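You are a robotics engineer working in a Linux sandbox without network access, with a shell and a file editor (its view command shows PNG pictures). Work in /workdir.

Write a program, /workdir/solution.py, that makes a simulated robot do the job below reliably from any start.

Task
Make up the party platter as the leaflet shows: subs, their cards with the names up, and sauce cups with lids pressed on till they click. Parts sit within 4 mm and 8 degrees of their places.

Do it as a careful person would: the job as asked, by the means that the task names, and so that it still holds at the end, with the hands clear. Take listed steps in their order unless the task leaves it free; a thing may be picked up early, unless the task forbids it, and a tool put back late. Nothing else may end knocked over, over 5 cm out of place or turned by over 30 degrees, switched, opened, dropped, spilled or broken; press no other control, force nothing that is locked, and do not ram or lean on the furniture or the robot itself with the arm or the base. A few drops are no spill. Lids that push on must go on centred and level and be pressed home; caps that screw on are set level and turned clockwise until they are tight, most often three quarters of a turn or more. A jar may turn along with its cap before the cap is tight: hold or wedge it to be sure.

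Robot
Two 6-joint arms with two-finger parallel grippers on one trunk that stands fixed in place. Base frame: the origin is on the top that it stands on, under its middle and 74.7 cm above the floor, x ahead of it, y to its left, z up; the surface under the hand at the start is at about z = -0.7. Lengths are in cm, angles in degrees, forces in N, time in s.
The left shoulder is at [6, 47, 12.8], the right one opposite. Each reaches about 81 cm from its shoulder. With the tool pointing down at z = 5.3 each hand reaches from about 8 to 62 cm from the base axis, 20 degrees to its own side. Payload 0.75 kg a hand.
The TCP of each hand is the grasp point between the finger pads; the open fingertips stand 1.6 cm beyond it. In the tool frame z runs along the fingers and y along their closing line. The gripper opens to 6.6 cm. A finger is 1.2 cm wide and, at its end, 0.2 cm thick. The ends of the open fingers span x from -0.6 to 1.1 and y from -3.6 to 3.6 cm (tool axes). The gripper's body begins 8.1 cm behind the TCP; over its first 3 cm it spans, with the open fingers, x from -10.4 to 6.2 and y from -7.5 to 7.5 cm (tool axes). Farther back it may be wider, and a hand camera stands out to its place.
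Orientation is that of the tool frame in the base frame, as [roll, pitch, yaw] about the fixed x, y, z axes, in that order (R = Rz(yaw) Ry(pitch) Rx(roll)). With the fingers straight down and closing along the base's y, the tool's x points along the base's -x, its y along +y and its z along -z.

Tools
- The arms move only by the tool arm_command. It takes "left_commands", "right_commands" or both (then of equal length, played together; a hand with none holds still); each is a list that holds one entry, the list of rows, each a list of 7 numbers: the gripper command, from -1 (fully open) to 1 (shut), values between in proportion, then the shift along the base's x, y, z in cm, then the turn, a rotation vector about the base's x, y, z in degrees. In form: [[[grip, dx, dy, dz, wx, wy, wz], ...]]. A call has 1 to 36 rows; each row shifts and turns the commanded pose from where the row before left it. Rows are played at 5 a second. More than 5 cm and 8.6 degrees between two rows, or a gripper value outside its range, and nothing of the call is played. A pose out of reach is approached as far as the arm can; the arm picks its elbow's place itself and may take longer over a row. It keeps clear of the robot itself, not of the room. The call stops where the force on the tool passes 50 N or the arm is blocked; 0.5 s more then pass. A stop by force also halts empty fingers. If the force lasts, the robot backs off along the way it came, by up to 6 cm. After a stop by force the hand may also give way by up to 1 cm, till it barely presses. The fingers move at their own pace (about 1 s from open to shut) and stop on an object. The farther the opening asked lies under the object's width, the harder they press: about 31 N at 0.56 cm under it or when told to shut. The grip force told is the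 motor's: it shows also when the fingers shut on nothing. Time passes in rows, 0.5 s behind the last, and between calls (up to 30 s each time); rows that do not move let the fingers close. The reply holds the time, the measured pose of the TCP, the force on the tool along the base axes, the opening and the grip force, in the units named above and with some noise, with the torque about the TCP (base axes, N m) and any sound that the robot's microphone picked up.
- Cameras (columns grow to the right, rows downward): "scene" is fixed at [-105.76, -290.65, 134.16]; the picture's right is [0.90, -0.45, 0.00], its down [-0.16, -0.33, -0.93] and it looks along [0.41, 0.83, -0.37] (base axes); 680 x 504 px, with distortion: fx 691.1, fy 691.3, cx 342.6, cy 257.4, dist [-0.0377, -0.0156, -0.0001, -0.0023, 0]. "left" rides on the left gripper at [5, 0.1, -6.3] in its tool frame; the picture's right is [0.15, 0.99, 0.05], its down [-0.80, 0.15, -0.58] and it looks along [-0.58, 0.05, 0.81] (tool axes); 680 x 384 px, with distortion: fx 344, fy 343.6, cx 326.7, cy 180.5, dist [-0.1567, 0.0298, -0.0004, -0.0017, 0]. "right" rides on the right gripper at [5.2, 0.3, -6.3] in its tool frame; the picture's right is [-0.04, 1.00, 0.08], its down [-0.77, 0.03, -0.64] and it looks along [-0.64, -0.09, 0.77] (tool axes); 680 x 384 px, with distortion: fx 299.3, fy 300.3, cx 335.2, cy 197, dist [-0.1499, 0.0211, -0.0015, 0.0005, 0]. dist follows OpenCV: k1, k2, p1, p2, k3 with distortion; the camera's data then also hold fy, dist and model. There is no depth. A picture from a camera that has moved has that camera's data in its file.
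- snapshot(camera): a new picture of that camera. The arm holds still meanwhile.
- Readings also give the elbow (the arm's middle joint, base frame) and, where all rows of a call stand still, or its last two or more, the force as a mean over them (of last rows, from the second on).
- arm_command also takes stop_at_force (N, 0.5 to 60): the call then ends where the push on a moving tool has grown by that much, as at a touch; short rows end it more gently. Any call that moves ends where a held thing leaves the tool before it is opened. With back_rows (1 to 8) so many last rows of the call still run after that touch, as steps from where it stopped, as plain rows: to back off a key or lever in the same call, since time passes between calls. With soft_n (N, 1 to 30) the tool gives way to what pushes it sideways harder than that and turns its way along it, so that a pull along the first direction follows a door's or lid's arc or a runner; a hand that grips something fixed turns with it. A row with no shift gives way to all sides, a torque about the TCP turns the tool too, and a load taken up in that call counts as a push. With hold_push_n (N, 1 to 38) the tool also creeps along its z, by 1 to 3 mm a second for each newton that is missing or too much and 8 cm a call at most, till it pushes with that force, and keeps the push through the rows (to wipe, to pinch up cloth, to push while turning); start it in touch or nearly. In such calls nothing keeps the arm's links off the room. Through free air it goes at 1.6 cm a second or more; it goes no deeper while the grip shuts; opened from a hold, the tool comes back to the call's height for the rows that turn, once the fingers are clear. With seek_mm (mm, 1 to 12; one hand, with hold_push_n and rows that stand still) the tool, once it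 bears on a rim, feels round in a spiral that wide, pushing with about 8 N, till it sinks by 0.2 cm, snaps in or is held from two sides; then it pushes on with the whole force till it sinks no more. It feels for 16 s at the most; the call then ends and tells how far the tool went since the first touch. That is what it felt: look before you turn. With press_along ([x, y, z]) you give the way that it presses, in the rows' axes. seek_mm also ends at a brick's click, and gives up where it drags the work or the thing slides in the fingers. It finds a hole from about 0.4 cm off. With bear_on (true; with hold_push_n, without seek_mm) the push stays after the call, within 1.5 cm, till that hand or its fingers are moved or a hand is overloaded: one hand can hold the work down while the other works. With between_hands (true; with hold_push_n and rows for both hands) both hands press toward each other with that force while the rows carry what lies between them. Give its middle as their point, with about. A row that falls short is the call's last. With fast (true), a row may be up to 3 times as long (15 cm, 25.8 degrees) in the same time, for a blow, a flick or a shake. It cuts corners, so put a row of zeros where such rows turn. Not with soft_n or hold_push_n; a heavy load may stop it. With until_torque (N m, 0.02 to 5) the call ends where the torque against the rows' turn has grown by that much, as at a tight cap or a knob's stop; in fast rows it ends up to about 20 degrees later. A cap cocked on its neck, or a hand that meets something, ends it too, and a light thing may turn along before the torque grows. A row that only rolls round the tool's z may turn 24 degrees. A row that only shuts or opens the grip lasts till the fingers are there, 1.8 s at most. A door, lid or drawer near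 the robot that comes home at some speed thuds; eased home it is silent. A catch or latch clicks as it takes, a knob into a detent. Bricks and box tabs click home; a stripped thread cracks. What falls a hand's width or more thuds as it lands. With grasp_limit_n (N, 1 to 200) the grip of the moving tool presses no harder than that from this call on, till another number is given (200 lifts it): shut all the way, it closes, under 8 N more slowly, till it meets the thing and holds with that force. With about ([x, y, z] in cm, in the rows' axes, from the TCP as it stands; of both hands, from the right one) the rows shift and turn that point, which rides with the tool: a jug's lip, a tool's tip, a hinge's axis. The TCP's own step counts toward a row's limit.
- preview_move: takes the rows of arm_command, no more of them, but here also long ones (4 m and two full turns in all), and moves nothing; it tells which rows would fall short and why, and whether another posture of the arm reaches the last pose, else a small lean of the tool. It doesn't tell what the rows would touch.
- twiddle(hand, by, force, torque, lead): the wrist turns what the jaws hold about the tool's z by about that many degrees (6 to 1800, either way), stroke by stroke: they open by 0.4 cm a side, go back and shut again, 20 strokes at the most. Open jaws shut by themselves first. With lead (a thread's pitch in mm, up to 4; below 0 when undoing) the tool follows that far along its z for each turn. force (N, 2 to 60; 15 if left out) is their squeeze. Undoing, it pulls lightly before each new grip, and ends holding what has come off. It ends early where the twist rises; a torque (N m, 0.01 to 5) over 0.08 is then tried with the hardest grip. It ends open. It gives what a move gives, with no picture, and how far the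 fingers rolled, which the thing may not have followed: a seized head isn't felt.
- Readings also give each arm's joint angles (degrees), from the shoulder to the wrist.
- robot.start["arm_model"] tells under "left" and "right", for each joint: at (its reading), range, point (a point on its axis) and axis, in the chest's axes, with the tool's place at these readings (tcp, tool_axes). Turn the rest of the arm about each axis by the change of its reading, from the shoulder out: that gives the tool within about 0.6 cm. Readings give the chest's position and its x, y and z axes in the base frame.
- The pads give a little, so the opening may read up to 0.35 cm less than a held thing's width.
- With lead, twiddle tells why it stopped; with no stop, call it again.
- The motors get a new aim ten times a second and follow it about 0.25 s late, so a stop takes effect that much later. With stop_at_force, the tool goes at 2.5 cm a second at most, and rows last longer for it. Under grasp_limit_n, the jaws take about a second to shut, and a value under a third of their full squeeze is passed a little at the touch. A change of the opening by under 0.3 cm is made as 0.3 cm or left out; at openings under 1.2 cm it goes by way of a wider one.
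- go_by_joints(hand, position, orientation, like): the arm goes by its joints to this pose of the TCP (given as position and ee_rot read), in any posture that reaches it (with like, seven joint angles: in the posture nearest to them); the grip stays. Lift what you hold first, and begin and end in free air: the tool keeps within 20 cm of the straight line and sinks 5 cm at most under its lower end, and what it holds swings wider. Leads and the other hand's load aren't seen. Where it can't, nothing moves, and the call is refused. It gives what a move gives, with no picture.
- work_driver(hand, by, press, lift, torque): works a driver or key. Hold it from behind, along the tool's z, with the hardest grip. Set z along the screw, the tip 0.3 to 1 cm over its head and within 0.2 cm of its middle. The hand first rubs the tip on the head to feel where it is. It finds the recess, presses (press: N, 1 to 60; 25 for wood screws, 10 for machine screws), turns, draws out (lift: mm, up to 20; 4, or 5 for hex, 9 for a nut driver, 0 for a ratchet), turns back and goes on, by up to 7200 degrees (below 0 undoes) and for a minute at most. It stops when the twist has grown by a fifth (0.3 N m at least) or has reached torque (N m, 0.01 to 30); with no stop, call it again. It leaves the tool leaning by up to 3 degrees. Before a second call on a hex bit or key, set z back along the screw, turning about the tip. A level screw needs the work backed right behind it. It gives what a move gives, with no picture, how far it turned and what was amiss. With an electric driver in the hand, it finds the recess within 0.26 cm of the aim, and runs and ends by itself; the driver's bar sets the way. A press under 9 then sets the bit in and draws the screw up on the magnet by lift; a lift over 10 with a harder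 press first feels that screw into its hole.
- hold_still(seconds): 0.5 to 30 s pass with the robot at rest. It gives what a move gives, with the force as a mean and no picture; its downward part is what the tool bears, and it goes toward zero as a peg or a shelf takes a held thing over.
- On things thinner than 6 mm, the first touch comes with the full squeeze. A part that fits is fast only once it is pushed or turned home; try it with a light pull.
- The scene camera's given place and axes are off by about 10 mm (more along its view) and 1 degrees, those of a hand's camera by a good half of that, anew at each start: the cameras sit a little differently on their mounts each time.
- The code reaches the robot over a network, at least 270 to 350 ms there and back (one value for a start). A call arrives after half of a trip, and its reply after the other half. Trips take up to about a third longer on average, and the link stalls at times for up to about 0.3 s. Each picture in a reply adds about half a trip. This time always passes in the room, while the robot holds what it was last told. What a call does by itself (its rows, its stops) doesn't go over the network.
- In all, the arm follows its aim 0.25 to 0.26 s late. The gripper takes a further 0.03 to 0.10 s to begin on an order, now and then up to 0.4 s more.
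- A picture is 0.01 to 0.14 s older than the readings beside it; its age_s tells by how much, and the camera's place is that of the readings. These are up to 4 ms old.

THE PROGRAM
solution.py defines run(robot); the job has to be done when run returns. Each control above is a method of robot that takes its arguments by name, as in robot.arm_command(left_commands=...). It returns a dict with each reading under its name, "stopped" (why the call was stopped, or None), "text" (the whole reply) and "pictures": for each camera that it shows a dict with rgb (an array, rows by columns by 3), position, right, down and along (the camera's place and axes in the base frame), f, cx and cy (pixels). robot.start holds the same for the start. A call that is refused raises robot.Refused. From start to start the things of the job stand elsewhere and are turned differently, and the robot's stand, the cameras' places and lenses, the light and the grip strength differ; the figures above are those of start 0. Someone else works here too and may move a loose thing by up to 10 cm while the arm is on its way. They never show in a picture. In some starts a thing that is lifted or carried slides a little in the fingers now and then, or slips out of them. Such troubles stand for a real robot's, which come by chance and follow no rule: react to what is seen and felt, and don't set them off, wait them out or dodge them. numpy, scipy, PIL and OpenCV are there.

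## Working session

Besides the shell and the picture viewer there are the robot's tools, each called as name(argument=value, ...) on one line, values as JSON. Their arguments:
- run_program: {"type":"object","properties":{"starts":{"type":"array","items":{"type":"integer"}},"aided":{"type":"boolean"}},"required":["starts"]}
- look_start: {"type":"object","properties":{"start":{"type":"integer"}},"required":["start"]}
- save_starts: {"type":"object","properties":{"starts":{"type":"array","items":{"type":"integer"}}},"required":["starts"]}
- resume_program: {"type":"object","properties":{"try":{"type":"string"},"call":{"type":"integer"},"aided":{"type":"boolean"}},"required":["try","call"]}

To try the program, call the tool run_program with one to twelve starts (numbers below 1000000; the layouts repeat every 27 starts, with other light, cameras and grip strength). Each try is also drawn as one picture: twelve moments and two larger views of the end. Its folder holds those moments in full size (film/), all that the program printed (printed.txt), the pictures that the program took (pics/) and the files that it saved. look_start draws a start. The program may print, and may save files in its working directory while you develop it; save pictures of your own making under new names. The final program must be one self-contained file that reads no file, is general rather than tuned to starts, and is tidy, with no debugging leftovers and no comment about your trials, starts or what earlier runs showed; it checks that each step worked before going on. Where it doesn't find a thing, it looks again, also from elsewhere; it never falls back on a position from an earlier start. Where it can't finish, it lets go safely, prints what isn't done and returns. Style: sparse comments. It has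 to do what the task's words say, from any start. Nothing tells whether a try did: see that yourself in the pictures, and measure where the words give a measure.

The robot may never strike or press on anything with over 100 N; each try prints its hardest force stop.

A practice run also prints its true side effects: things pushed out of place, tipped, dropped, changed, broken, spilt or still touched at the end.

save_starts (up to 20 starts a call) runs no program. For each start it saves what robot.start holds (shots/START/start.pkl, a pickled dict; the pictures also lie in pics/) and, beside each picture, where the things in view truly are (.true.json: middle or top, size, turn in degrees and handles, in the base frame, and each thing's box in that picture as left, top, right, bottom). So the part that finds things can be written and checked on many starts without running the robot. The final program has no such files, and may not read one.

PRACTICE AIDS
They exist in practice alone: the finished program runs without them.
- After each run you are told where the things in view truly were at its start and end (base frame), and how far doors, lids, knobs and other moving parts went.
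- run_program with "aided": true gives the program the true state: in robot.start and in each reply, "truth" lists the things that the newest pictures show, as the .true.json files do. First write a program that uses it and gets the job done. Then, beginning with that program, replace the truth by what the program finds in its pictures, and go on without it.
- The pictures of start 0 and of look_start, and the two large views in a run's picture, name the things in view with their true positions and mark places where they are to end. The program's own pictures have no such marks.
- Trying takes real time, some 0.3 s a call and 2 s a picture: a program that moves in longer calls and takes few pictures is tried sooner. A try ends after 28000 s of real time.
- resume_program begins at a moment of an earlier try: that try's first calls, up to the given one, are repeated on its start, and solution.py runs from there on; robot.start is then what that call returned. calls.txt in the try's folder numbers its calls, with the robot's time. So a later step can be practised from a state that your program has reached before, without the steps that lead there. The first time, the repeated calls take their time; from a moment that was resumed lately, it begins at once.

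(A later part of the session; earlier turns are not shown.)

```bash
cd /workdir && cat src/b_vision.py src/d_platter.py
```

```text
# ---------------------------------------------------------------- pictures and edges

def as_bytes(image):
    return np.clip(image + 0.5, 0, 255).astype(np.uint8)


class View:
    """One picture with its lens. T is the camera's pose; free is how far each pixel sees, in thirds of a cm."""

    def __init__(self, picture):
        self.rgb = np.ascontiguousarray(picture["rgb"])
        self.T = pose(picture["position"], Rotation.from_matrix(
            np.c_[picture["right"], picture["down"], picture["along"]]).as_matrix())
        self.f = np.array([picture["f"], picture.get("fy", picture["f"])])
        self.centre = np.array([picture["cx"], picture["cy"]])
        self.dist = np.array(picture.get("dist", np.zeros(5)), float)
        self.size = np.array(self.rgb.shape[1::-1])
        self.free = np.full(self.rgb.shape[:2], 255, np.uint8)
        grey = self.rgb.astype(np.float32).mean(2)
        self.grey = as_bytes(grey)
        self.grain = 1.5 * np.median(np.abs(grey - cv2.blur(grey, (3, 3)))[::3, ::3]) + 0.2
        self.layers = {}

    def layer(self, make, *args):
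        key = (make.__name__, args)
        if key not in self.layers:
            self.layers[key] = as_bytes(make(self.rgb.astype(np.float32), *args))
        return self.layers[key]

    def lens(self, P):
        """Pixels of points in the camera's axes."""
        z = np.maximum(P[..., 2], 0.05)
        x, y = P[..., 0] / z, P[..., 1] / z
        k1, k2, p1, p2, k3 = self.dist.tolist()
        r2 = np.minimum(x * x + y * y, 5.0)
        g = 1 + r2 * (k1 + r2 * (k2 + r2 * k3))
        return np.stack([x * g + 2 * p1 * x * y + p2 * (r2 + 2 * x * x),
                         y * g + p1 * (r2 + 2 * y * y) + 2 * p2 * x * y], -1) * self.f + self.centre

    def project(self, points):
        return self.lens(apply(inv(self.T), points))

    def rays(self, pixels):
        K = np.array([[self.f[0], 0, self.centre[0]], [0, self.f[1], self.centre[1]], [0, 0, 1]])
        flat = cv2.undistortPointsIter(np.asarray(pixels, float).reshape(-1, 1, 2), K, self.dist, None, None,
                                       (cv2.TERM_CRITERIA_COUNT, 30, 0))[:, 0]
        return unit(np.c_[flat, np.ones(len(flat))]) @ self.T[:3, :3].T

    def on_level(self, pixels, z):
        d = self.rays(pixels)
        return self.T[:3, 3] + d * ((z - self.T[2, 3]) / np.minimum(d[:, 2], -0.02))[:, None]

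    def clear(self, P, px=None, margin=3):
        """Which points, in the camera's axes, are in the picture and not hidden."""
        px = self.lens(P) if px is None else px
        ok = P[..., 2] > 0.46 * np.hypot(P[..., 0], P[..., 1])
        for k in (0, 1):
            ok &= (px[..., k] > margin) & (px[..., k] < self.size[k] - 1 - margin)
        at = (px * ok[..., None] + 0.5).astype(int)
        return ok & (self.free[at[..., 1], at[..., 0]] > np.minimum(3 * P[..., 2], 254))

    def sees(self, points):
        return self.clear(apply(inv(self.T), points))

    def hide(self, P, grow):
        """Notes that a convex body, given by corners in the camera's axes, hides what is behind it."""
        P = P[P[:, 2] > 0.2]
        if len(P) < 3:
            return
        hull = P[cv2.convexHull((P[:, :2] / P[:, 2:]).astype(np.float32), returnPoints=False)[:, 0]]
        t = np.linspace(0, 1, 10, endpoint=False)[None, :, None]
        rim = (hull[:, None] * (1 - t) + np.roll(hull, -1, 0)[:, None] * t).reshape(-1, 3)
        px = np.round(np.clip(self.lens(rim), -5000, 5000)).astype(np.int32)
        shadow, depth = np.full_like(self.free, 255), int(min(3 * P[:, 2].mean(), 255))
        cv2.fillPoly(shadow, [px], depth)
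        cv2.polylines(shadow, [px], True, depth, 2 * grow)
        self.free = np.minimum(self.free, shadow)

    def without(self, hulls):
        """The same view with what these convex bodies hide left out."""
        view = copy.copy(self)
        for corners in hulls:
            view.hide(apply(inv(self.T), corners), 4)
        return view

    def probe(self, image, points):
        """The image's values at the points, and which of the points are in sight."""
        P = apply(inv(self.T), points).astype(np.float32)
        px = self.lens(P)
        return sample(image, px), self.clear(P, px)


def sample(image, px):
    px = np.asarray(px, np.float32)
    flat = px.reshape(len(px), -1, 2)
    out = cv2.remap(image, flat[..., 0], flat[..., 1], cv2.INTER_LINEAR, borderMode=cv2.BORDER_REPLICATE)
    return out.reshape(px.shape[:-1] + image.shape[2:]).astype(np.float32)


class Edges:
    """Points on a model's edges with the edges' direction and a direction towards their brighter side."""

    def __init__(self, points, along, bright):
        self.points = np.asarray(points, float)
        self.along = np.broadcast_to(along, self.points.shape).astype(float)
        self.bright = np.broadcast_to(bright, self.points.shape).astype(float)

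    def __len__(self):
        return len(self.points)

    def __getitem__(self, keep):
        return Edges(self.points[keep], self.along[keep], self.bright[keep])

    def scaled(self, factor):
        return Edges(self.points * factor, self.along, self.bright)

    def facing(self, eye):
        return np.sum(unit(eye - self.points) * self.bright, 1)

    def placed(self, T):
        return Edges(apply(T, self.points), self.along @ T[:3, :3].T, self.bright @ T[:3, :3].T)

    @staticmethod
    def join(parts):
        return Edges(*(np.vstack([getattr(p, name) for p in parts]) for name in ("points", "along", "bright")))

    @staticmethod
    def line(a, b, bright, count, inset=0.06):
        a, b = np.array(a, float), np.array(b, float)
        return Edges(a + np.linspace(inset, 1 - inset, count)[:, None] * (b - a), unit(b - a), bright)

    @staticmethod
    def circle(centre, radius, count, sign=1):
        a = np.linspace(0, 2 * np.pi, count, endpoint=False)
        out = np.c_[np.cos(a), np.sin(a), 0 * a]
        return Edges(np.array(centre) + radius * out, np.cross(UP, out), sign * out)

    @staticmethod
    def rectangle(centre, half, density):
        (x, y, z), (a, b) = centre, half
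        return Edges.join(
            [Edges.line((x - a, y + s * b, z), (x + a, y + s * b, z), (0, s, 0), int(density * a) + 1) for s in (1, -1)]
            + [Edges.line((x + s * a, y - b, z), (x + s * a, y + b, z), (s, 0, 0), int(density * b) + 1,
                          0.06 if b > 1 else 0.5) for s in (1, -1)])

    def pixels(self, view):
        """Pixels and unit normals, towards the brighter side, of edges in the camera's axes."""
        px, ahead, aside = view.lens(self.points + 0.02 * np.array([0 * self.along, self.along, self.bright]))
        n = unit(ahead - px)[:, ::-1] * [-1, 1]
        return px, n * np.where(np.sum(n * (aside - px), 1) < 0, -1, 1)[:, None]


def edge_response(image, px, n, reach, ridge=False):
    """Strength of a step (or of a bright line) at each half pixel along the normals."""
    steps = np.arange(-2 * reach - 12, 2 * reach + 13) / 2
    t = np.c_[-n[:, 1], n[:, 0]]
    grid = px[:, None, None] + steps[None, :, None, None] * n[:, None, None] \
        + np.array([-2.0, -1.0, 0.0, 1.0, 2.0])[None, None, :, None] * t[:, None, None]
    profile = sample(image, grid).mean(2)
    if ridge:
        smooth = ndimage.gaussian_filter1d(profile, 1.6, axis=1)
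        sides = [smooth - np.roll(ndimage.minimum_filter1d(smooth, 9, axis=1), k, 1) for k in (7, -7)]
        response = np.minimum(-12 * ndimage.gaussian_filter1d(profile, 2.6, axis=1, order=2), np.minimum(*sides))
    else:
        response = 6 * ndimage.gaussian_filter1d(profile, 1.6, axis=1, order=1)
    return steps[11:-11], response[:, 11:-11]


def find_edges(image, px, n, reach, least, ridge=False):
    """Offsets along the normals of the likeliest edges, and their weights (0 where there is none)."""
    steps, g = edge_response(image, px, n, reach, ridge)
    mid = g[:, 1:-1]
    peak = (mid >= g[:, :-2]) & (mid > g[:, 2:]) & (mid > least)
    score = np.where(peak, np.sqrt(np.abs(mid)) * np.exp(-0.8 * (steps[1:-1] / reach) ** 2), 0)
    k = score.argmax(1) + 1
    rows = np.arange(len(px))
    a, b, c = g[rows, k - 1], g[rows, k], g[rows, k + 1]
    offset = steps[k] + 0.25 * (a - c) / np.minimum(a - 2 * b + c, -1e-6)
    found = score.max(1) > 0
    return np.where(found, offset, 0), np.where(found, np.minimum(1, b / (4 * least)), 0)


def steepest(rgb, px, n):
    """Offsets to where the colour changes fastest; blur carries a tint beyond its true edge."""
    steps = np.arange(-18, 19) / 2
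    grid = px[:, None, None] + steps[None, :, None, None] * n[:, None, None] \
        + np.array([-1.5, 0.0, 1.5])[None, None, :, None] * (n[:, ::-1] * [-1, 1])[:, None, None]
    slope = ndimage.gaussian_filter1d(sample(rgb, grid).mean(2), 2.2, axis=1, order=1)
    g = np.sum(slope[:, 10:-10] * slope[:, 15:-15].sum(1, keepdims=True), 2)
    weight = np.maximum(g - 0.6 * g.max(1, keepdims=True), 1e-9)
    return weight @ steps[10:-10] / weight.sum(1)


class Fit:
    """A model's pose, with what speaks for it."""

    def __init__(self, T):
        self.T = T
        self.tried = self.hits = self.least_share = 0
        self.information = np.zeros((6, 6))

    @property
    def share(self):
        return self.hits / max(self.tried, 1)

    @property
    def merit(self):
        return self.hits * self.share


def slopes(view, T, points, normals):
    """How far model points move along their normals in the picture for each nudge of the model's pose."""
    P = apply(T, points)
    px = view.lens(P + 1e-3 * np.r_[np.zeros((1, 3)), T[:3, :3].T][:, None])
    g = np.sum((px[1:] - px[0]) * normals, 2).T / 1e-3
    return px[0], np.c_[g, np.radians(np.cross(points, g))]


def match_edges(view, model, T, reach):
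    """Rows of model point, matching pixel, normal and weight, and the number of points tried."""
    found, tried = [np.zeros((0, 8))], 0
    for edges, image, least, kind in model(view, inv(T)[:3, 3]):
        edges = edges[view.clear(apply(T, edges.points))]
        if len(edges):
            px, n = edges.placed(T).pixels(view)
            offset, weight = find_edges(image, px, n, reach, least, kind == "line")
            if kind == "tint" and reach <= 6:
                offset += steepest(view.rgb, px + offset[:, None] * n, n)
            found.append(np.c_[edges.points, px + offset[:, None] * n, n, weight][weight > 0])
            tried += len(edges)
    return np.vstack(found), tried


def fit_edges(views, model, T, spread, reaches, start=None):
    """Pulls a model onto the pictures. model(view, eye) lists (edges, image, least strength, kind)."""
    fit = Fit(T if start is None else start)
    prior = np.linalg.inv(spread) if np.ndim(spread) == 2 else np.diag(1 / np.square(spread))
    for reach in reaches:
        matches = [match_edges(view, model, inv(view.T) @ fit.T, reach) for view in views]
        fit.tried, fit.hits = sum(tried for _, tried in matches), 0
        if sum(len(found) for found, _ in matches) < 6:
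            break
        every = np.vstack([found for found, _ in matches])
        for width in (0.6, 0.35, 0.2, 0.15):
            px, J = map(np.vstack, zip(*(slopes(view, inv(view.T) @ fit.T, found[:, :3], found[:, 5:7])
                                         for view, (found, _) in zip(views, matches))))
            miss = np.sum((every[:, 3:5] - px) * every[:, 5:7], 1)
            scale = max(width * reach, 0.6)
            w = every[:, 7] / (1 + (miss / scale) ** 2) ** 2 / scale ** 2
            fit.information = J.T @ (J * w[:, None])
            gone = inv(T) @ fit.T
            pull = prior @ np.r_[gone[:3, 3], turn_of(gone)]
            fit.T = fit.T @ nudge(np.linalg.solve(fit.information + prior, J.T @ (w * miss) - pull))
        fit.hits = int(np.sum(np.abs(miss) < max(1.2, 0.3 * reach)))
        near = np.split(np.abs(miss) < 2.5, np.cumsum([len(found) for found, _ in matches]))
        fit.least_share = min((hit.sum() + 3) / (tried + 4) for hit, (_, tried) in zip(near, matches))
    return fit


# ---------------------------------------------------------------- platter and calibration

class Platter:
    """Its frame lies in the middle of its top, with y towards the card slots. Sizes are for scale 1."""

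    HALF, HEIGHT, DEPTH = (16.0, 12.63), 1.78, 1.265
    POCKETS = [[(x, y, 0) for y in (6.093, -1.265)] for x in (-10.32, 0, 10.32)]
    SLOTS = [(x, 11.167, 0) for x in (-10.32, 0, 10.32)]
    WELLS = [(7.79 * k, -8.948, 0) for k in (-1.5, -0.5, 0.5, 1.5)]
    RIM = Edges.rectangle((0, 0, 0), HALF, 10)
    FOOT = Edges.rectangle((0, 0, -HEIGHT), HALF, 10)
    HOLLOWS = Edges.join([Edges.rectangle(c, (4.584, 3.005), 10) for c in sum(POCKETS, [])]
                         + [Edges.circle(c, 2.577, 96) for c in WELLS])
    SLITS = Edges.join([Edges.rectangle(c, (3.25, 0.172), 7) for c in SLOTS])

    def __init__(self, T, scale):
        self.T, self.scale = T, scale

    @property
    def table(self):
        return self.T[2, 3] - self.HEIGHT * self.scale

    def solid(self):
        half = np.array([*self.HALF, self.HEIGHT / 2]) * self.scale
        return Solid(self.T @ pose(-half[2] * UP), half)

    def thinned(self, edges, eye):
        """The edges at this scale, with fewer points the farther they are."""
        edges = edges.scaled(self.scale)
        every = np.clip(np.linalg.norm(edges.points - eye, axis=1) // 7, 1, 4)
        return edges[np.arange(len(edges)) % every == 0]

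    def outline(self, view, eye):
        rim, foot = self.thinned(self.RIM, eye), self.thinned(self.FOOT, eye)
        return [(Edges.join([rim[rim.facing(eye) < 0], foot[foot.facing(eye) > 0]]), view.layer(not_black), 12, "step")]

    def model(self, view, eye):
        rim, hollows, slits = (self.thinned(e, eye) for e in (self.RIM, self.HOLLOWS, self.SLITS))
        return [(Edges.join([rim[rim.facing(eye) < 0], hollows[hollows.facing(eye) < -0.12], slits]),
                 view.grey, 1 + 1.5 * view.grain, "step")]

    def with_foot(self, view, eye):
        foot = self.thinned(self.FOOT, eye)
        return self.model(view, eye) + [(foot[foot.facing(eye) > 0], view.grey, 6, "step")]

    def lock(self, view, T, spread=(2, 2, 1.5, 3, 3, 5), tries=8):
        """Fits the platter in a view from a rough guess of its pose."""
        best = fit_edges([view], self.model, T, spread, (14, 9, 6, 4, 3))
        random = np.random.default_rng(0)
        for k in range(tries):
            if best.share > 0.9:
                break
            start = T @ nudge(random.normal(size=6) * spread * min(0.1 * k, 0.5))
            start = fit_edges([view], self.outline, T, spread, (35, 22, 14, 8), start).T
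            best = max(best, fit_edges([view], self.model, T, spread, (12, 8, 5, 3, 3), start), key=lambda f: f.merit)
        return best

    def search(self, view):
        rough, best = black_oblong([view], self.scale, self.T[2, 3]), Fit(self.T)
        for extra in (0, 180, 90, 270):
            fit = self.lock(view, rough @ pose(R=rot_z(extra)), (3, 3, 3, 4, 4, 8), 4)
            best = max(best, fit, key=lambda f: f.share * (f.hits > 120))
            if best.share > 0.93:
                break
        return best


def not_black(rgb):
    return np.minimum(2 * rgb.max(2) - rgb.min(2), 170)


def level_grid(x, y, z, pitch):
    X, Y = np.meshgrid(np.arange(*x, pitch), np.arange(*y, pitch), indexing="ij")
    return np.stack([X, Y, np.full_like(X, z)], -1)


def find_oblong(grid, likeness, half):
    """The pose, either way round, of the oblong that best covers where likeness is above zero."""
    pitch = grid[1, 0, 0] - grid[0, 0, 0]
    span = (-39 * pitch, 39.5 * pitch)
    around, guesses = level_grid(span, span, 0, pitch), []
    for yaw in range(0, 180, 6):
        beyond = (np.abs(around @ rot_z(yaw))[..., :2] - half).max(2)
        score = cv2.filter2D(likeness.astype(np.float32), -1, np.where(beyond < 0, 1.0, -1.5 * (beyond < 3)),
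                             borderType=cv2.BORDER_CONSTANT)
        guesses.append((score.max(), pose(grid[np.unravel_index(score.argmax(), score.shape)], rot_z(yaw))))
    return max(guesses, key=lambda guess: guess[0])[1]


def black_oblong(views, scale, top):
    grid = level_grid((5, 70), (-55, 55), top, 0.6)
    tones, seen = map(np.array, zip(*(view.probe(view.layer(not_black), grid) for view in views)))
    black = np.sum(seen * np.clip((135 - tones) / 25, -1, 1), 0) / np.maximum(seen.sum(0), 1)
    return find_oblong(grid, black, np.multiply(Platter.HALF, scale))


def measure_mount(arm, views):
    """Fits of the fingers in the given views; they tie the camera to the fingertips."""
    shifts = np.array(list(itertools.product(np.arange(-1.6, 1.61, 0.16), repeat=3)))
    score = 0
    for view in views:
        edges = finger_edges(view.width)[::3].placed(inv(arm.given_mount))
        n = edges.pixels(view)[1]
        px = view.lens(edges.points + shifts[:, None])
        image = view.layer(not_black)
        score = score + sum(sample(image, px + d * n) - sample(image, px - d * n) for d in (3, 7)).sum(1)
    start = pose(shifts[score.argmax()]) @ inv(arm.given_mount)
    fits = []
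    for view in views:
        view.free = np.full_like(view.free, 255)
        fit = fit_edges([view], lambda v, eye: [(finger_edges(v.width), v.grey, 8, "step")],
                        view.T @ start, (0.3, 0.3, 0.3, 1, 1, 1), (10, 6, 4, 3))
        fit.T = inv(view.T) @ fit.T
        if fit.share > 0.6:
            fits.append(fit)
    return fits


def twists(frame, points, axes):
    """Nudges of a frame for a degree about each of the axes through the points."""
    return np.c_[np.radians(np.cross(axes, frame[:3, 3] - points)) @ frame[:3, :3], axes @ frame[:3, :3]].T


def slides(frame, axes):
    return np.c_[axes @ frame[:3, :3], 0 * axes].T


def calibrate(arms, platter, sights, fingers):
    """Solves for both arms' errors and the platter's pose and scale. Returns each sight's misfit."""
    n = len(Arm.SPREAD)
    spread = np.r_[Arm.SPREAD, Arm.SPREAD, 1e3, 1e3, 0.6, 1e3, 0.06]
    for _ in range(5):
        now = np.r_[arms[0].errors, arms[1].errors, 0, 0, platter.T[2, 3] - 1.2, 0, platter.scale - 0.96]
        H, g, misfits = np.diag(spread ** -2), -now * spread ** -2, []

        def add(fit, seen, expected, J, factor=1.0):
            gone = inv(seen) @ expected
            miss = np.r_[gone[:3, 3], turn_of(gone)]
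            W = np.linalg.inv(np.linalg.inv(fit.information * factor + 1e-6 * np.eye(6))
                              + np.diag([0.02] * 3 + [0.04] * 3) ** 2)
            misfit = miss @ W @ miss
            W /= 1 + misfit / 25
            H[:] += J.T @ W @ J
            g[:] -= J.T @ W @ miss
            return misfit

        for k, arm in enumerate(arms):
            for fit in fingers[arm.name]:
                J, axes = np.zeros((6, len(g))), arm.mount[:3, :3].T
                J[:, k * n + 11:k * n + n] = -np.c_[slides(pose(), axes), twists(pose(), arm.mount[:3, 3], axes)]
                add(fit, fit.T, inv(arm.mount), J, 0.05)
        for view, fit, scale in sights:
            k = HANDS.index(view.hand)
            arm, P = arms[k], platter.T
            tool, points, axes = arm.kin.chain(view.q + arm.errors[:6])
            camera = arm.base @ tool @ arm.mount
            J = np.zeros((6, len(g)))
            J[:, k * n:k * n + n] = -np.c_[
                twists(P, apply(arm.base, points), axes @ arm.base[:3, :3].T), slides(P, np.eye(3)),
                twists(P, arm.kin.shoulder, np.eye(3)[:2]), slides(P, camera[:3, :3].T),
                twists(P, camera[:3, 3], camera[:3, :3].T)]
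            J[:, -5:-1] = np.eye(6)[:, [0, 1, 2, 5]]
            J[:3, -1] = inv(fit.T)[:3, 3] / scale
            misfits.append(add(fit, pose(fit.T[:3, 3] * platter.scale / scale, fit.T), inv(camera) @ P, J, 0.1))
        step = np.linalg.solve(H, g)
        for k, arm in enumerate(arms):
            arm.set_errors(arm.errors + step[k * n:k * n + n])
        platter.T = platter.T @ nudge([*step[-5:-2], 0, 0, step[-2]])
        platter.scale += step[-1]
    return misfits
```

```bash
cd /workdir && cat src/e_parts.py
```

```text
# ---------------------------------------------------------------- the parts

# Typical chromas: red less green and green less blue, over the brightest of the three.
FLAVOURS = {"ham": (0.6, 0.03), "turkey": (-0.16, -0.3), "veggie": (-0.36, 0.37)}
SAUCES = {"marinara": (0.52, 0.06), "garlic": (0.04, 0.1), "pesto": (-0.09, 0.44), "honey mustard": (0.17, 0.43)}


def tinted(rgb, flavour):
    """How much of a flavour's colour (red, blue, green) there is; over 158 counts as that colour."""
    r, g, b = np.moveaxis(rgb, -1, 0)
    if flavour == "ham":
        tint, low, high = np.minimum(r - 2 * g + b, 1.2 * (r - b)), 0.02, 0.58
    elif flavour == "turkey":
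        tint, low, high = np.minimum(b - r, 3 * (b - g)), -0.2, 0.44
    else:
        tint, low, high = np.minimum(g - r, 2 * (g - b)), -0.15, 0.33
    return np.clip((tint / (np.maximum(np.maximum(r, g), b) + 20) - low) / (high - low), 0, 1) * 255


def leafy(rgb):
    return 160 + 300 * (rgb[..., 1] - rgb[..., 0]) / (rgb[..., 0] + rgb[..., 1] + 20)


def pale(rgb):
    return 16 * np.sqrt(np.minimum(rgb[..., 1], rgb[..., 2]))


def whitest(rgb):
    tone = rgb.min(2)
    return 700 * (tone / np.percentile(tone, 99) - 0.55)


def chroma(rgb):
    return -np.diff(rgb, axis=-1) / (rgb.max(-1, keepdims=True) + 20)


def name_by_colour(colours, palette):
    """Gives each of the chromas a different name from the palette."""
    cost = np.sum((np.array(colours)[:, None] - np.array(list(palette.values()))) ** 2, 2)
    return [list(palette)[k] for k in linear_sum_assignment(cost)[1]]


def best_views(views, point, count):
    """The views that show the place round a point largest and most nearly whole."""
    ring = Edges.circle(point, 3.0, 8).points
    worth = [v.sees(ring).mean() ** 3 * v.f[0] * (v.T[2, 3] - point[2]) ** 0.5
             / np.linalg.norm(v.T[:3, 3] - point) ** 1.5 if v.T[2, 3] > point[2] else 0 for v in views]
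    return [views[k] for k in np.argsort(worth)[::-1][:count] if worth[k] >= 0.15 * max(worth)]


class Solid:
    """A box, to keep the hands off, with its upright edges rounded."""

    def __init__(self, T, half, rounding=0.0):
        self.T, self.half, self.rounding = T, np.array(half, float), rounding

    def corners(self):
        out = Edges.circle((0, 0, 0), 1, 16).points @ rot_z(11.25)
        ring = np.sign(out) * (self.half - self.rounding) + out * self.rounding * 1.02
        return apply(self.T, np.r_[ring + self.half[2] * UP, ring - self.half[2] * UP])

    def distance(self, points):
        q = np.abs(apply(inv(self.T), points)) - self.half
        x, y, z = q[..., 0] + self.rounding, q[..., 1] + self.rounding, q[..., 2]
        side = np.hypot(np.maximum(x, 0), np.maximum(y, 0)) + np.minimum(np.maximum(x, y), 0) - self.rounding
        return np.hypot(np.maximum(side, 0), np.maximum(z, 0)) + np.minimum(np.maximum(side, z), 0)


def pinch(point, R, depth):
    """The tool's pose that has the point between its pads, that far beyond the TCP."""
    return pose(point, R) @ pose((-TIP[0], 0, -depth))


class Part:
    """Its frame lies in its middle, z up as it is to stand. Sizes are for scale 1."""

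    LEEWAY = 0.27

    def __init__(self, T, scale, flavour=None):
        self.T, self.scale, self.flavour = T, scale, flavour
        self.half = np.array(self.HALF) * scale
        self.fit = Fit(T)
        self.seat = None

    def __str__(self):
        return f"{self.flavour or 'sauce'} {type(self).__name__.lower()}"

    @property
    def at(self):
        return self.T[:3, 3]

    @property
    def opening(self):
        return min(2 * self.half[1] + 2.0, OPEN)

    def solid(self):
        return Solid(self.T, self.half)

    def sways(self):
        return [self.T]

    def model_in_grip(self, axis, width):
        return self.model

    def turns(self):
        return np.array([pose(R=rot_z(yaw)) for yaw in range(0, 360, self.ALIKE)])


class Coloured(Part):
    """A part that is found by its flavour's colour."""

    ALIKE = 180

    @classmethod
    def search(cls, views, scale, table, within, flavour):
        seeds, found = [], []
        for view in views:
            mask = cv2.morphologyEx((view.layer(tinted, flavour) > 158) * view.free, cv2.MORPH_OPEN, np.ones((3, 3)))
            _, _, stats, centres = cv2.connectedComponentsWithStats(mask)
            points = view.on_level(centres, table + 4.5 * scale)
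            ranges = np.linalg.norm(points - view.T[:3, 3], axis=1)
            areas = stats[:, 4] * (ranges / view.f[0]) ** 2
            seeds += [(r / min(a, 12), p, view) for p, r, a in zip(points[1:], ranges[1:], areas[1:])
                      if 1.5 < a < 160 and r < 60 and within(p)]
        tried = []
        for _, point, view in sorted(seeds, key=lambda seed: seed[0]):
            ray = unit(point - view.T[:3, 3])
            if any(np.linalg.norm(point - p) < 2 for p in tried) or any(
                    np.linalg.norm(np.cross(ray, part.at - point)) < 3.4 for part in found if part.fit.share > 0.75):
                continue
            tried.append(point)
            part = cls(pose(point), scale, flavour)
            if part.home_in(best_views(views, point, 5), table) > 0.55 and within(part.at):
                found.append(part)
        return found

    def agreement(self, views, Ts):
        """How well colour is there, and is missing, where the part at each of the poses would have it so."""
        points, normals, coloured = self.patches()
        P, N = placed(Ts, points * self.scale), normals @ np.swapaxes(Ts[:, :3, :3], 1, 2)
        there, count = 0, 1e-3
        for view in views:
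            tint, seen = view.probe(view.layer(tinted, self.flavour), P)
            weight = seen * np.clip(N @ unit(view.T[:3, 3] - self.at) - 0.1, 0, 0.5)
            there, count = there + weight * np.clip((tint - 120) / 60, 0, 1), count + weight
        explained = there[:, coloured].sum(1)
        contrast = explained / count[:, coloured].sum(1) - there[:, ~coloured].sum(1) / count[:, ~coloured].sum(1)
        return np.maximum(contrast - 0.3, 0) * explained ** 0.4

    def home_in(self, views, table):
        steps = np.array(list(itertools.product(np.arange(-3, 3.1, 1.0), repeat=2)))
        closer = np.array([nudge((x, y, 0, 0, 0, 18 * a)) for x, y, a in itertools.product((-0.3, 0, 0.3), repeat=3)])
        guesses = []
        for rests in self.rests():
            Ts = np.array([pose((*(self.at[:2] + step), table + z), R) for z, R in rests for step in steps])
            for _ in range(3):
                scores = self.agreement(views, Ts)
                T = Ts[scores.argmax()]
                Ts = pose(T[:3, 3]) @ closer @ pose(R=T)
            guesses.append((scores.max(), T))
        least = max(0.3, 0.7 * max(score for score, _ in guesses))
        self.choose(views, [fit_edges(views, self.model, T, self.LOOSE, self.REACHES) for score, T in guesses if score > least])
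        if self.fit.share > 0.4:
            self.tell_face(views)
        return self.fit.share * (self.fit.hits > 30)

    def choose(self, views, fits):
        if fits:
            scores = self.agreement(views, np.array([fit.T for fit in fits]))
            worth = [fit.hits ** 0.3 * fit.share * score * (1 + 0.1 * max(fit.T[2, 2], 0) ** 8) for fit, score in zip(fits, scores)]
            self.fit = fits[np.argmax(worth)]
            self.T = self.fit.T

    def tell_face(self, views):
        self.choose(views, [fit_edges(views, self.model, T, (0.5, 0.5, 0.5, 3, 4, 4), (6, 4, 4)) for T in self.faces()])


def loaf(count):
    """Evenly spaced points round a sub's cross-section, and their normals."""
    a = np.linspace(0, 2 * np.pi, 800)
    rim = np.c_[0 * a, np.cos(a), np.sin(a)]
    rim = np.sign(rim) * np.abs(rim) ** (2 / np.where(rim[:, 2:] > 0, 2.8, 3.8)) * [0, 2.7, 2.6]
    length = np.r_[0, np.cumsum(np.linalg.norm(np.diff(rim, axis=0), axis=1))]
    points = np.array([np.interp(np.arange(count) * length[-1] / count, length, r) for r in rim.T]).T
    return points, unit(np.cross(np.roll(points, -1, 0) - np.roll(points, 1, 0), (1, 0, 0)))


class Sub(Coloured):
    HALF, BAND = (4.2, 2.65, 2.55), 1.96
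    LOOSE, REACHES = (1, 1, 1, 8, 12, 15), (13, 9, 6, 4)
    SQUEEZE, STANDOFF, BROADSIDE, PLAY = 4.0, 5.0, 3, (0.6, 0.6, 0.6, 8, 5, 5)
    SECTION, NORMALS = loaf(144)
    WRAPPED = (SECTION[:, 2] > 0) | (np.abs(SECTION[:, 1]) > 1.8)

    def solid(self):
        return Solid(self.T @ pose(R=rot_y(90)), self.half[::-1], 1.5 * self.scale)

    def grasps(self):
        return np.array([pinch((0, 0, 0), rot_x(roll) @ downward(0, pitch), 0.8)
                         for roll in (0, 90) for pitch in range(-180, 180, 9)])

    def rests(self):
        lying = [[(self.half[2] + z, rot_z(yaw) @ rot_x(roll)) for z in (0, 1.2) for yaw in range(first, first + 90, 18)]
                 for first in (0, 90) for roll in (0, 180)]
        return lying + [[(self.half[0] + z, rot_z(yaw) @ rot_y(90)) for z in (0, 1.2) for yaw in range(0, 360, 45)]]

    def faces(self):
        if abs(self.T[2, 0]) > 0.7:
            return [self.T @ pose(R=rot_x(roll)) for roll in range(0, 360, 30)]
        level = rot_z(bearing(self.T[:3, 0])) @ rot_y(-np.degrees(np.arcsin(self.T[2, 0])))
        return [pose(self.at, level @ rot_x(roll + lean)) for roll in range(0, 360, 90) for lean in (0, 25, -25)]

    def patches(self):
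        along = np.repeat([-3.8, -2.6, -1.4, 0, 1.4, 2.6, 3.8], 12)
        return (np.tile(self.SECTION[::12], (7, 1)) + along[:, None] * [1, 0, 0], np.tile(self.NORMALS[::12], (7, 1)),
                (np.abs(along) < self.BAND) & np.tile(self.WRAPPED[::12], 7))

    def model(self, view, eye):
        eye, x = eye / self.scale, np.array([self.BAND, 0, 0])
        facing = np.sum(unit(eye - self.SECTION) * self.NORMALS, 1)
        every = 4 if eye @ eye > 150 else 2
        seen = np.flatnonzero((facing * self.WRAPPED)[::every] > 0.2) * every
        band = [Edges(self.SECTION[seen] + s * x, np.cross(x, self.NORMALS[seen]), -s * x) for s in (1, -1)]
        for k in np.flatnonzero((facing * np.roll(facing, 1) < 0) & self.WRAPPED):
            band.append(Edges.line(self.SECTION[k] - x, self.SECTION[k] + x, -self.NORMALS[k], 8, 0.1))
        for k in np.flatnonzero((self.WRAPPED != np.roll(self.WRAPPED, 1)) & (facing > 0.3)):
            band.append(Edges.line(self.SECTION[k] - x, self.SECTION[k] + x, self.SECTION[k] * [0, 1, 0], 8, 0.1))
        # Lettuce lies on tomato all round.
        filling = Edges.rectangle((0, 0, 0.12), self.HALF[:2], 3.0)
        filling = filling[(filling.facing(eye) > 0.3) & (np.abs(filling.points[:, 0]) > self.BAND + 0.3)]
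        return [(Edges.join(band).scaled(self.scale), view.layer(tinted, self.flavour), 35, "tint"),
                (Edges(filling.points * self.scale, filling.along, UP), view.layer(leafy), 12, "step")]

    def model_in_grip(self, axis, width):
        squash = pose(R=np.eye(3) - (1 - width / (2 * self.half[1])) * np.outer(axis, axis))
        return lambda view, eye: [(edges.placed(squash), *rest) for edges, *rest in self.model(view, eye)]


def upright_frame(half_width, low, high, y, density=4):
    return Edges.rectangle((0, (low + high) / 2, -y), (half_width, (high - low) / 2), density).placed(pose(R=rot_x(90)))


class Card(Coloured):
    HALF, LABEL, LEEWAY = (3.13, 0.125, 3.95), (2.79, 1.06, 3.6), 0.7
    LOOSE, REACHES = (1, 1, 0.5, 3, 3, 15), (8, 6, 4)
    SQUEEZE, STANDOFF, BROADSIDE, PLAY = 200, 3.4, 6, (0.5, 0.5, 0.3, 2, 2, 5)
    # Two hands fit on a card only where they lean well apart.
    LEANS = np.arange(-45, 46, 9)
    GIVING, TAKING = np.where(abs(LEANS) > 40, 0, np.inf), np.where(abs(LEANS) > 30, 0, np.inf)

    def grasps(self):
        return np.array([pinch((-lean / 27 * self.scale, 0, self.half[2] - 1.3), downward(0, lean), 0.8)
                         for lean in self.LEANS])

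    def rests(self):
        return [[(self.half[2] + 0.45, rot_z(yaw)) for yaw in range(first, first + 60, 12)] for first in (0, 60, 120)] \
            + [[(self.half[1], rot_z(yaw) @ rot_x(90)) for yaw in range(0, 360, 24)]]

    def faces(self):
        return [self.T, self.T @ pose(R=rot_y(180))]

    def sways(self):
        return [backed(backed(self.T, self.half[2]) @ pose(R=rot_x(lean)), -self.half[2]) for lean in (0, 4, -4)]

    def share_of_rack(self):
        return Solid(self.T @ pose((0.4 - self.half[2]) * UP), np.array([4.3, 2.2, 0.85]) * self.scale)

    def patches(self):
        points = np.array(list(itertools.product((-4, -2.2, 0, 2.2, 4), (-0.125, 0.125), (-0.6, 0.5, 1.7, 3.0, 3.8))))
        coloured = (np.abs(points[:, 0]) < 3) & ((points[:, 2] < self.LABEL[1]) | (points[:, 2] > self.LABEL[2]))
        return points, np.sign(points) * [0, 1, 0], coloured

    def model_in_grip(self, axis, width):
        return lambda view, eye: self.model(view, eye, -4)

    def model(self, view, eye, lowest=-2.7):
        eye = eye / self.scale
        front, density = np.sign(eye[1]) * self.HALF[1], 4 if eye @ eye > 250 else 10
        rim = upright_frame(self.HALF[0], -self.HALF[2], self.HALF[2], 0, density)
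        rim, label = rim[rim.points[:, 2] > lowest], upright_frame(*self.LABEL, front, density)
        near = rim.facing(eye) > 0
        rim = Edges(rim.points + np.where(near, -front, front)[:, None] * [0, 1, 0], rim.along, -rim.bright)
        if abs(unit(eye)[1]) < 0.15:
            # Seen edge on: both sides of the near edges, and the far end of the top.
            label, end = label[label.facing(eye) > 0], -np.sign(eye[0])
            label.points[:, 1] *= 1.1
            parts = [Edges(rim.points, rim.along, (0, front, 0))[near], Edges(label.points, label.along, (0, -front, 0)),
                     Edges([(end * self.HALF[0], 0, self.HALF[2])] * 4, (0, 1, 0), (-end, 0, 0))]
        else:
            parts = [rim, label]
        return [(Edges.join(parts).scaled(self.scale), view.layer(tinted, self.flavour), 25, "tint")]


class Round(Part):
    """A part that is found by its white rim, given by radius, height and width."""

    ALIKE, SQUEEZE, BROADSIDE, PLAY = 15, 4.5, 0, (0.6, 0.6, 0.2, 0.5, 0.5, 0.01)

    def solid(self):
        return Solid(self.T, self.half, self.half[0])

    def white_inside(self):
        return False

    def model(self, view, eye):
        radius, height, width = np.array(self.RIM) * self.scale
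        outer, middle, inner = (Edges.circle((0, 0, height), radius + k * width / 2, 48, -1 if k > 0 else 1) for k in (1, 0, -1))
        apart = middle.facing(eye) < (-0.25 if self.white_inside() else 1)
        if width * view.f[0] * eye[2] / (eye @ eye) > 5.5:
            return [(Edges.join([outer, inner[apart]]), view.layer(pale), 5 + view.grain, "step")]
        return [(middle[apart], view.layer(pale), 3 + view.grain, "line"), (outer[~apart], view.layer(pale), 8, "step")]

    @classmethod
    def search(cls, views, scale, table, within, flavour=None):
        pitch, level = 0.2, table + (cls.HALF[2] + cls.RIM[1]) * scale
        around = level_grid((-3.6, 3.7), (-3.6, 3.7), 0, pitch)
        off = (np.linalg.norm(around, axis=2) - cls.RIM[0] * scale) / 0.22
        ring, disc = -off * np.exp(-off ** 2 / 2), -np.exp(-(off - 0.5) ** 2 / 2)
        kernels = [unit(around) * (profile / np.abs(profile).sum())[..., None] for profile in (ring, disc)[:1 + (cls is Cup)]]
        seeds = []
        for view in views:
            x, y, _ = view.T[:3, 3] + 15 * view.T[:3, 2]
            grid = level_grid((x - 30, x + 30), (y - 30, y + 30), level, pitch)
            tone = cv2.GaussianBlur(sample(view.layer(pale), view.project(grid)), (0, 0), 0.7)
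            slope = np.array(np.gradient(tone)) * view.sees(grid)
            slope /= np.hypot(*slope) + 2.5
            score = np.max([sum(cv2.filter2D(slope[k], -1, kernel[..., k]) for k in (0, 1)) for kernel in kernels], 0)
            peaks = (score > 0.15) & (score == cv2.dilate(score, np.ones((15, 15))))
            seeds += [seed for seed in zip(score[peaks], grid[peaks]) if within(seed[1])]
        tried, found = [], []
        for _, point in sorted(seeds, key=lambda seed: -seed[0]):
            claimed = any(np.linalg.norm(point - part.at) < 5 for part in found if part.fit.share > 0.9)
            if len(tried) < 100 and not claimed and all(np.linalg.norm(point - p) > 0.6 for p in tried):
                tried.append(point)
                part = cls(pose(point - cls.RIM[1] * scale * UP), scale, flavour)
                near = best_views(views, point, 5)
                part.colour = part.inside(near)
                part.fit = fit_edges(near, part.model, part.T, (0.6, 0.6, 0.04, 0.6, 0.6, 0.01), (6, 4, 4))
                part.T = part.fit.T
                if part.fit.share > 0.55 and part.fit.hits > 30 and abs(part.at[2] - table - part.half[2]) < 0.9:
                    part.colour = part.inside(near)
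                    found.append(part)
        return found

    def inside(self, views):
        points = apply(self.T, Edges.circle((0, 0, self.half[2] - 0.6), 1.3 * self.scale, 16).points)
        return np.median(np.vstack([chroma(sample(v.rgb, v.project(points)))[v.sees(points)] for v in views]), 0)


class Cup(Round):
    HALF, RIM = (2.68, 2.68, 1.8), (2.61, 1.8, 0.22)
    STANDOFF = 3.0

    def grasps(self):
        return np.array([pinch((0, 0, self.half[2] - 0.15), downward(0, pitch), 0) for pitch in range(-45, 46, 9)])

    def white_inside(self):
        return np.linalg.norm(self.colour - SAUCES["garlic"]) < 0.2


class Lid(Round):
    HALF, RIM = (3.0, 3.0, 0.5), (2.825, 0.28, 0.33)
    STANDOFF = 2.0

    def grasps(self):
        return np.array([pinch((0, 0, 0.22 - self.half[2] + abs(pitch) / 130), downward(0, pitch), TIP[2])
                         for pitch in range(-36, 37, 9)])

    def model(self, view, eye):
        if eye @ eye > 130:
            return super().model(view, eye)
        hole = Edges.circle((0, 0, self.RIM[1]), 2.73, 40)
        hole.points[hole.facing(eye / self.scale) < 0, 2] = -self.HALF[2]
        edges = Edges.join([hole, Edges.circle((0, 0, self.RIM[1]), self.HALF[0], 64, -1)])
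        return [(edges.scaled(self.scale), view.layer(pale), 3 + view.grain, "step")]


def distinct(parts):
    """Of finds that claim the same place, keeps the best."""
    kept = []
    for part in sorted(parts, key=lambda p: -p.fit.share * min(p.fit.hits, 90) ** 0.3):
        if all(other.solid().distance(part.at) > 1.2 and part.solid().distance(other.at) > 1.2 for other in kept):
            kept.append(part)
    return kept


class Leaflet:
    """Its frame lies in the middle of its lower edge, with y up the sheet."""

    WIDTH, HEIGHT = 42.0, 29.7

    def __init__(self, views, platter):
        self.scale, self.T = 0.97, None
        (_, y, _), foot = platter.T[:3, 3], platter.table + 0.8
        edges = self.outline()[::3]
        Ts = np.array([pose((x, y + dy, foot), rot_z(yaw - 90) @ rot_x(59))
                       for x in np.arange(44, 68, 1.2) for dy in range(-20, 21, 2) for yaw in range(-16, 17, 4)])
        pairs = [placed(Ts, edges.points + d * edges.bright) for d in (1.0, -2.0)]
        views = [v for dy in (12, -12) for v in best_views(views, np.array([58, y + dy, foot + 6]), 3)]
        score = 0
        for view in views:
            (inner, a), (outer, b) = (view.probe(view.layer(whitest), P) for P in pairs)
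            score = score + np.sum((inner - outer) * a * b, 1)
        fits = {}
        for self.scale in np.arange(0.88, 1.12, 0.025):
            fits[self.scale] = fit_edges(views, self.model, Ts[score.argmax()], (2, 1, 1.5, 3, 3, 2), (24, 16, 10, 6))
        self.scale = max(fits, key=lambda s: fits[s].merit)
        self.fit = fits[self.scale]
        self.T = self.fit.T

    def outline(self):
        edges = Edges.rectangle((0, self.HEIGHT / 2, 0), (self.WIDTH / 2, self.HEIGHT / 2), 2).scaled(self.scale)
        return Edges(edges.points, edges.along, -edges.bright)

    def model(self, view, eye):
        return [(self.outline(), view.layer(pale), 8, "step")]

    def solid(self):
        half = np.array([self.WIDTH, self.HEIGHT + 2, 8]) * self.scale / 2
        return Solid(self.T @ pose((0, half[1] - 1, -half[2])), half)

    def hides(self, points):
        local = apply(inv(self.T), points)
        return (np.abs(local[..., 0]) < self.WIDTH * self.scale / 2) & (local[..., 2] < 1)

    def plan_at(self):
        return self.T @ pose(np.array([13.4, 4.4, 0]) * self.scale)

    def read_plan(self, views):
        """The flavours of the columns and the sauces of the wells, from the picture from above."""
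        size = 0.272 * self.scale
        frame = Platter.RIM[::12].scaled(size)
        for view in best_views(views, self.plan_at()[:3, 3], 4):
            fit = fit_edges([view], lambda v, eye: [(frame, v.grey, 25, "step")], self.plan_at(), (1, 1, 1, 2, 2, 2), (10, 6, 4))
            if fit.hits > 0.8 * len(frame):
                spots = np.array(sum(Platter.POCKETS, []) + Platter.WELLS)[:, None] + Edges.circle((0, 0, 0), 1, 8).points
                colours = np.median(chroma(sample(view.rgb, view.project(apply(fit.T, spots * size)))), 1)
                return name_by_colour(colours[:6].reshape(3, 2, 2).mean(1), FLAVOURS), name_by_colour(colours[6:], SAUCES)


def find_board(views, platter, leaflet):
    """The white cutting board beside the platter, with a margin."""
    grid = level_grid((5, 65), (-65, 65), platter.table + 1.2, 0.6)
    tones, seen = map(np.array, zip(*(view.probe(view.layer(whitest), grid) for view in views)))
    white = np.sum(seen * np.clip((tones - 170) / 60, -1, 1), 0) / np.maximum(seen.sum(0), 1)
    beside = np.linalg.norm(grid - platter.T[:3, 3], axis=2) < 52
    return Solid(find_oblong(grid, np.where(beside & ~leaflet.hides(grid), white, -1), (11.7, 13.2)), (13.5, 15, 3))
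```

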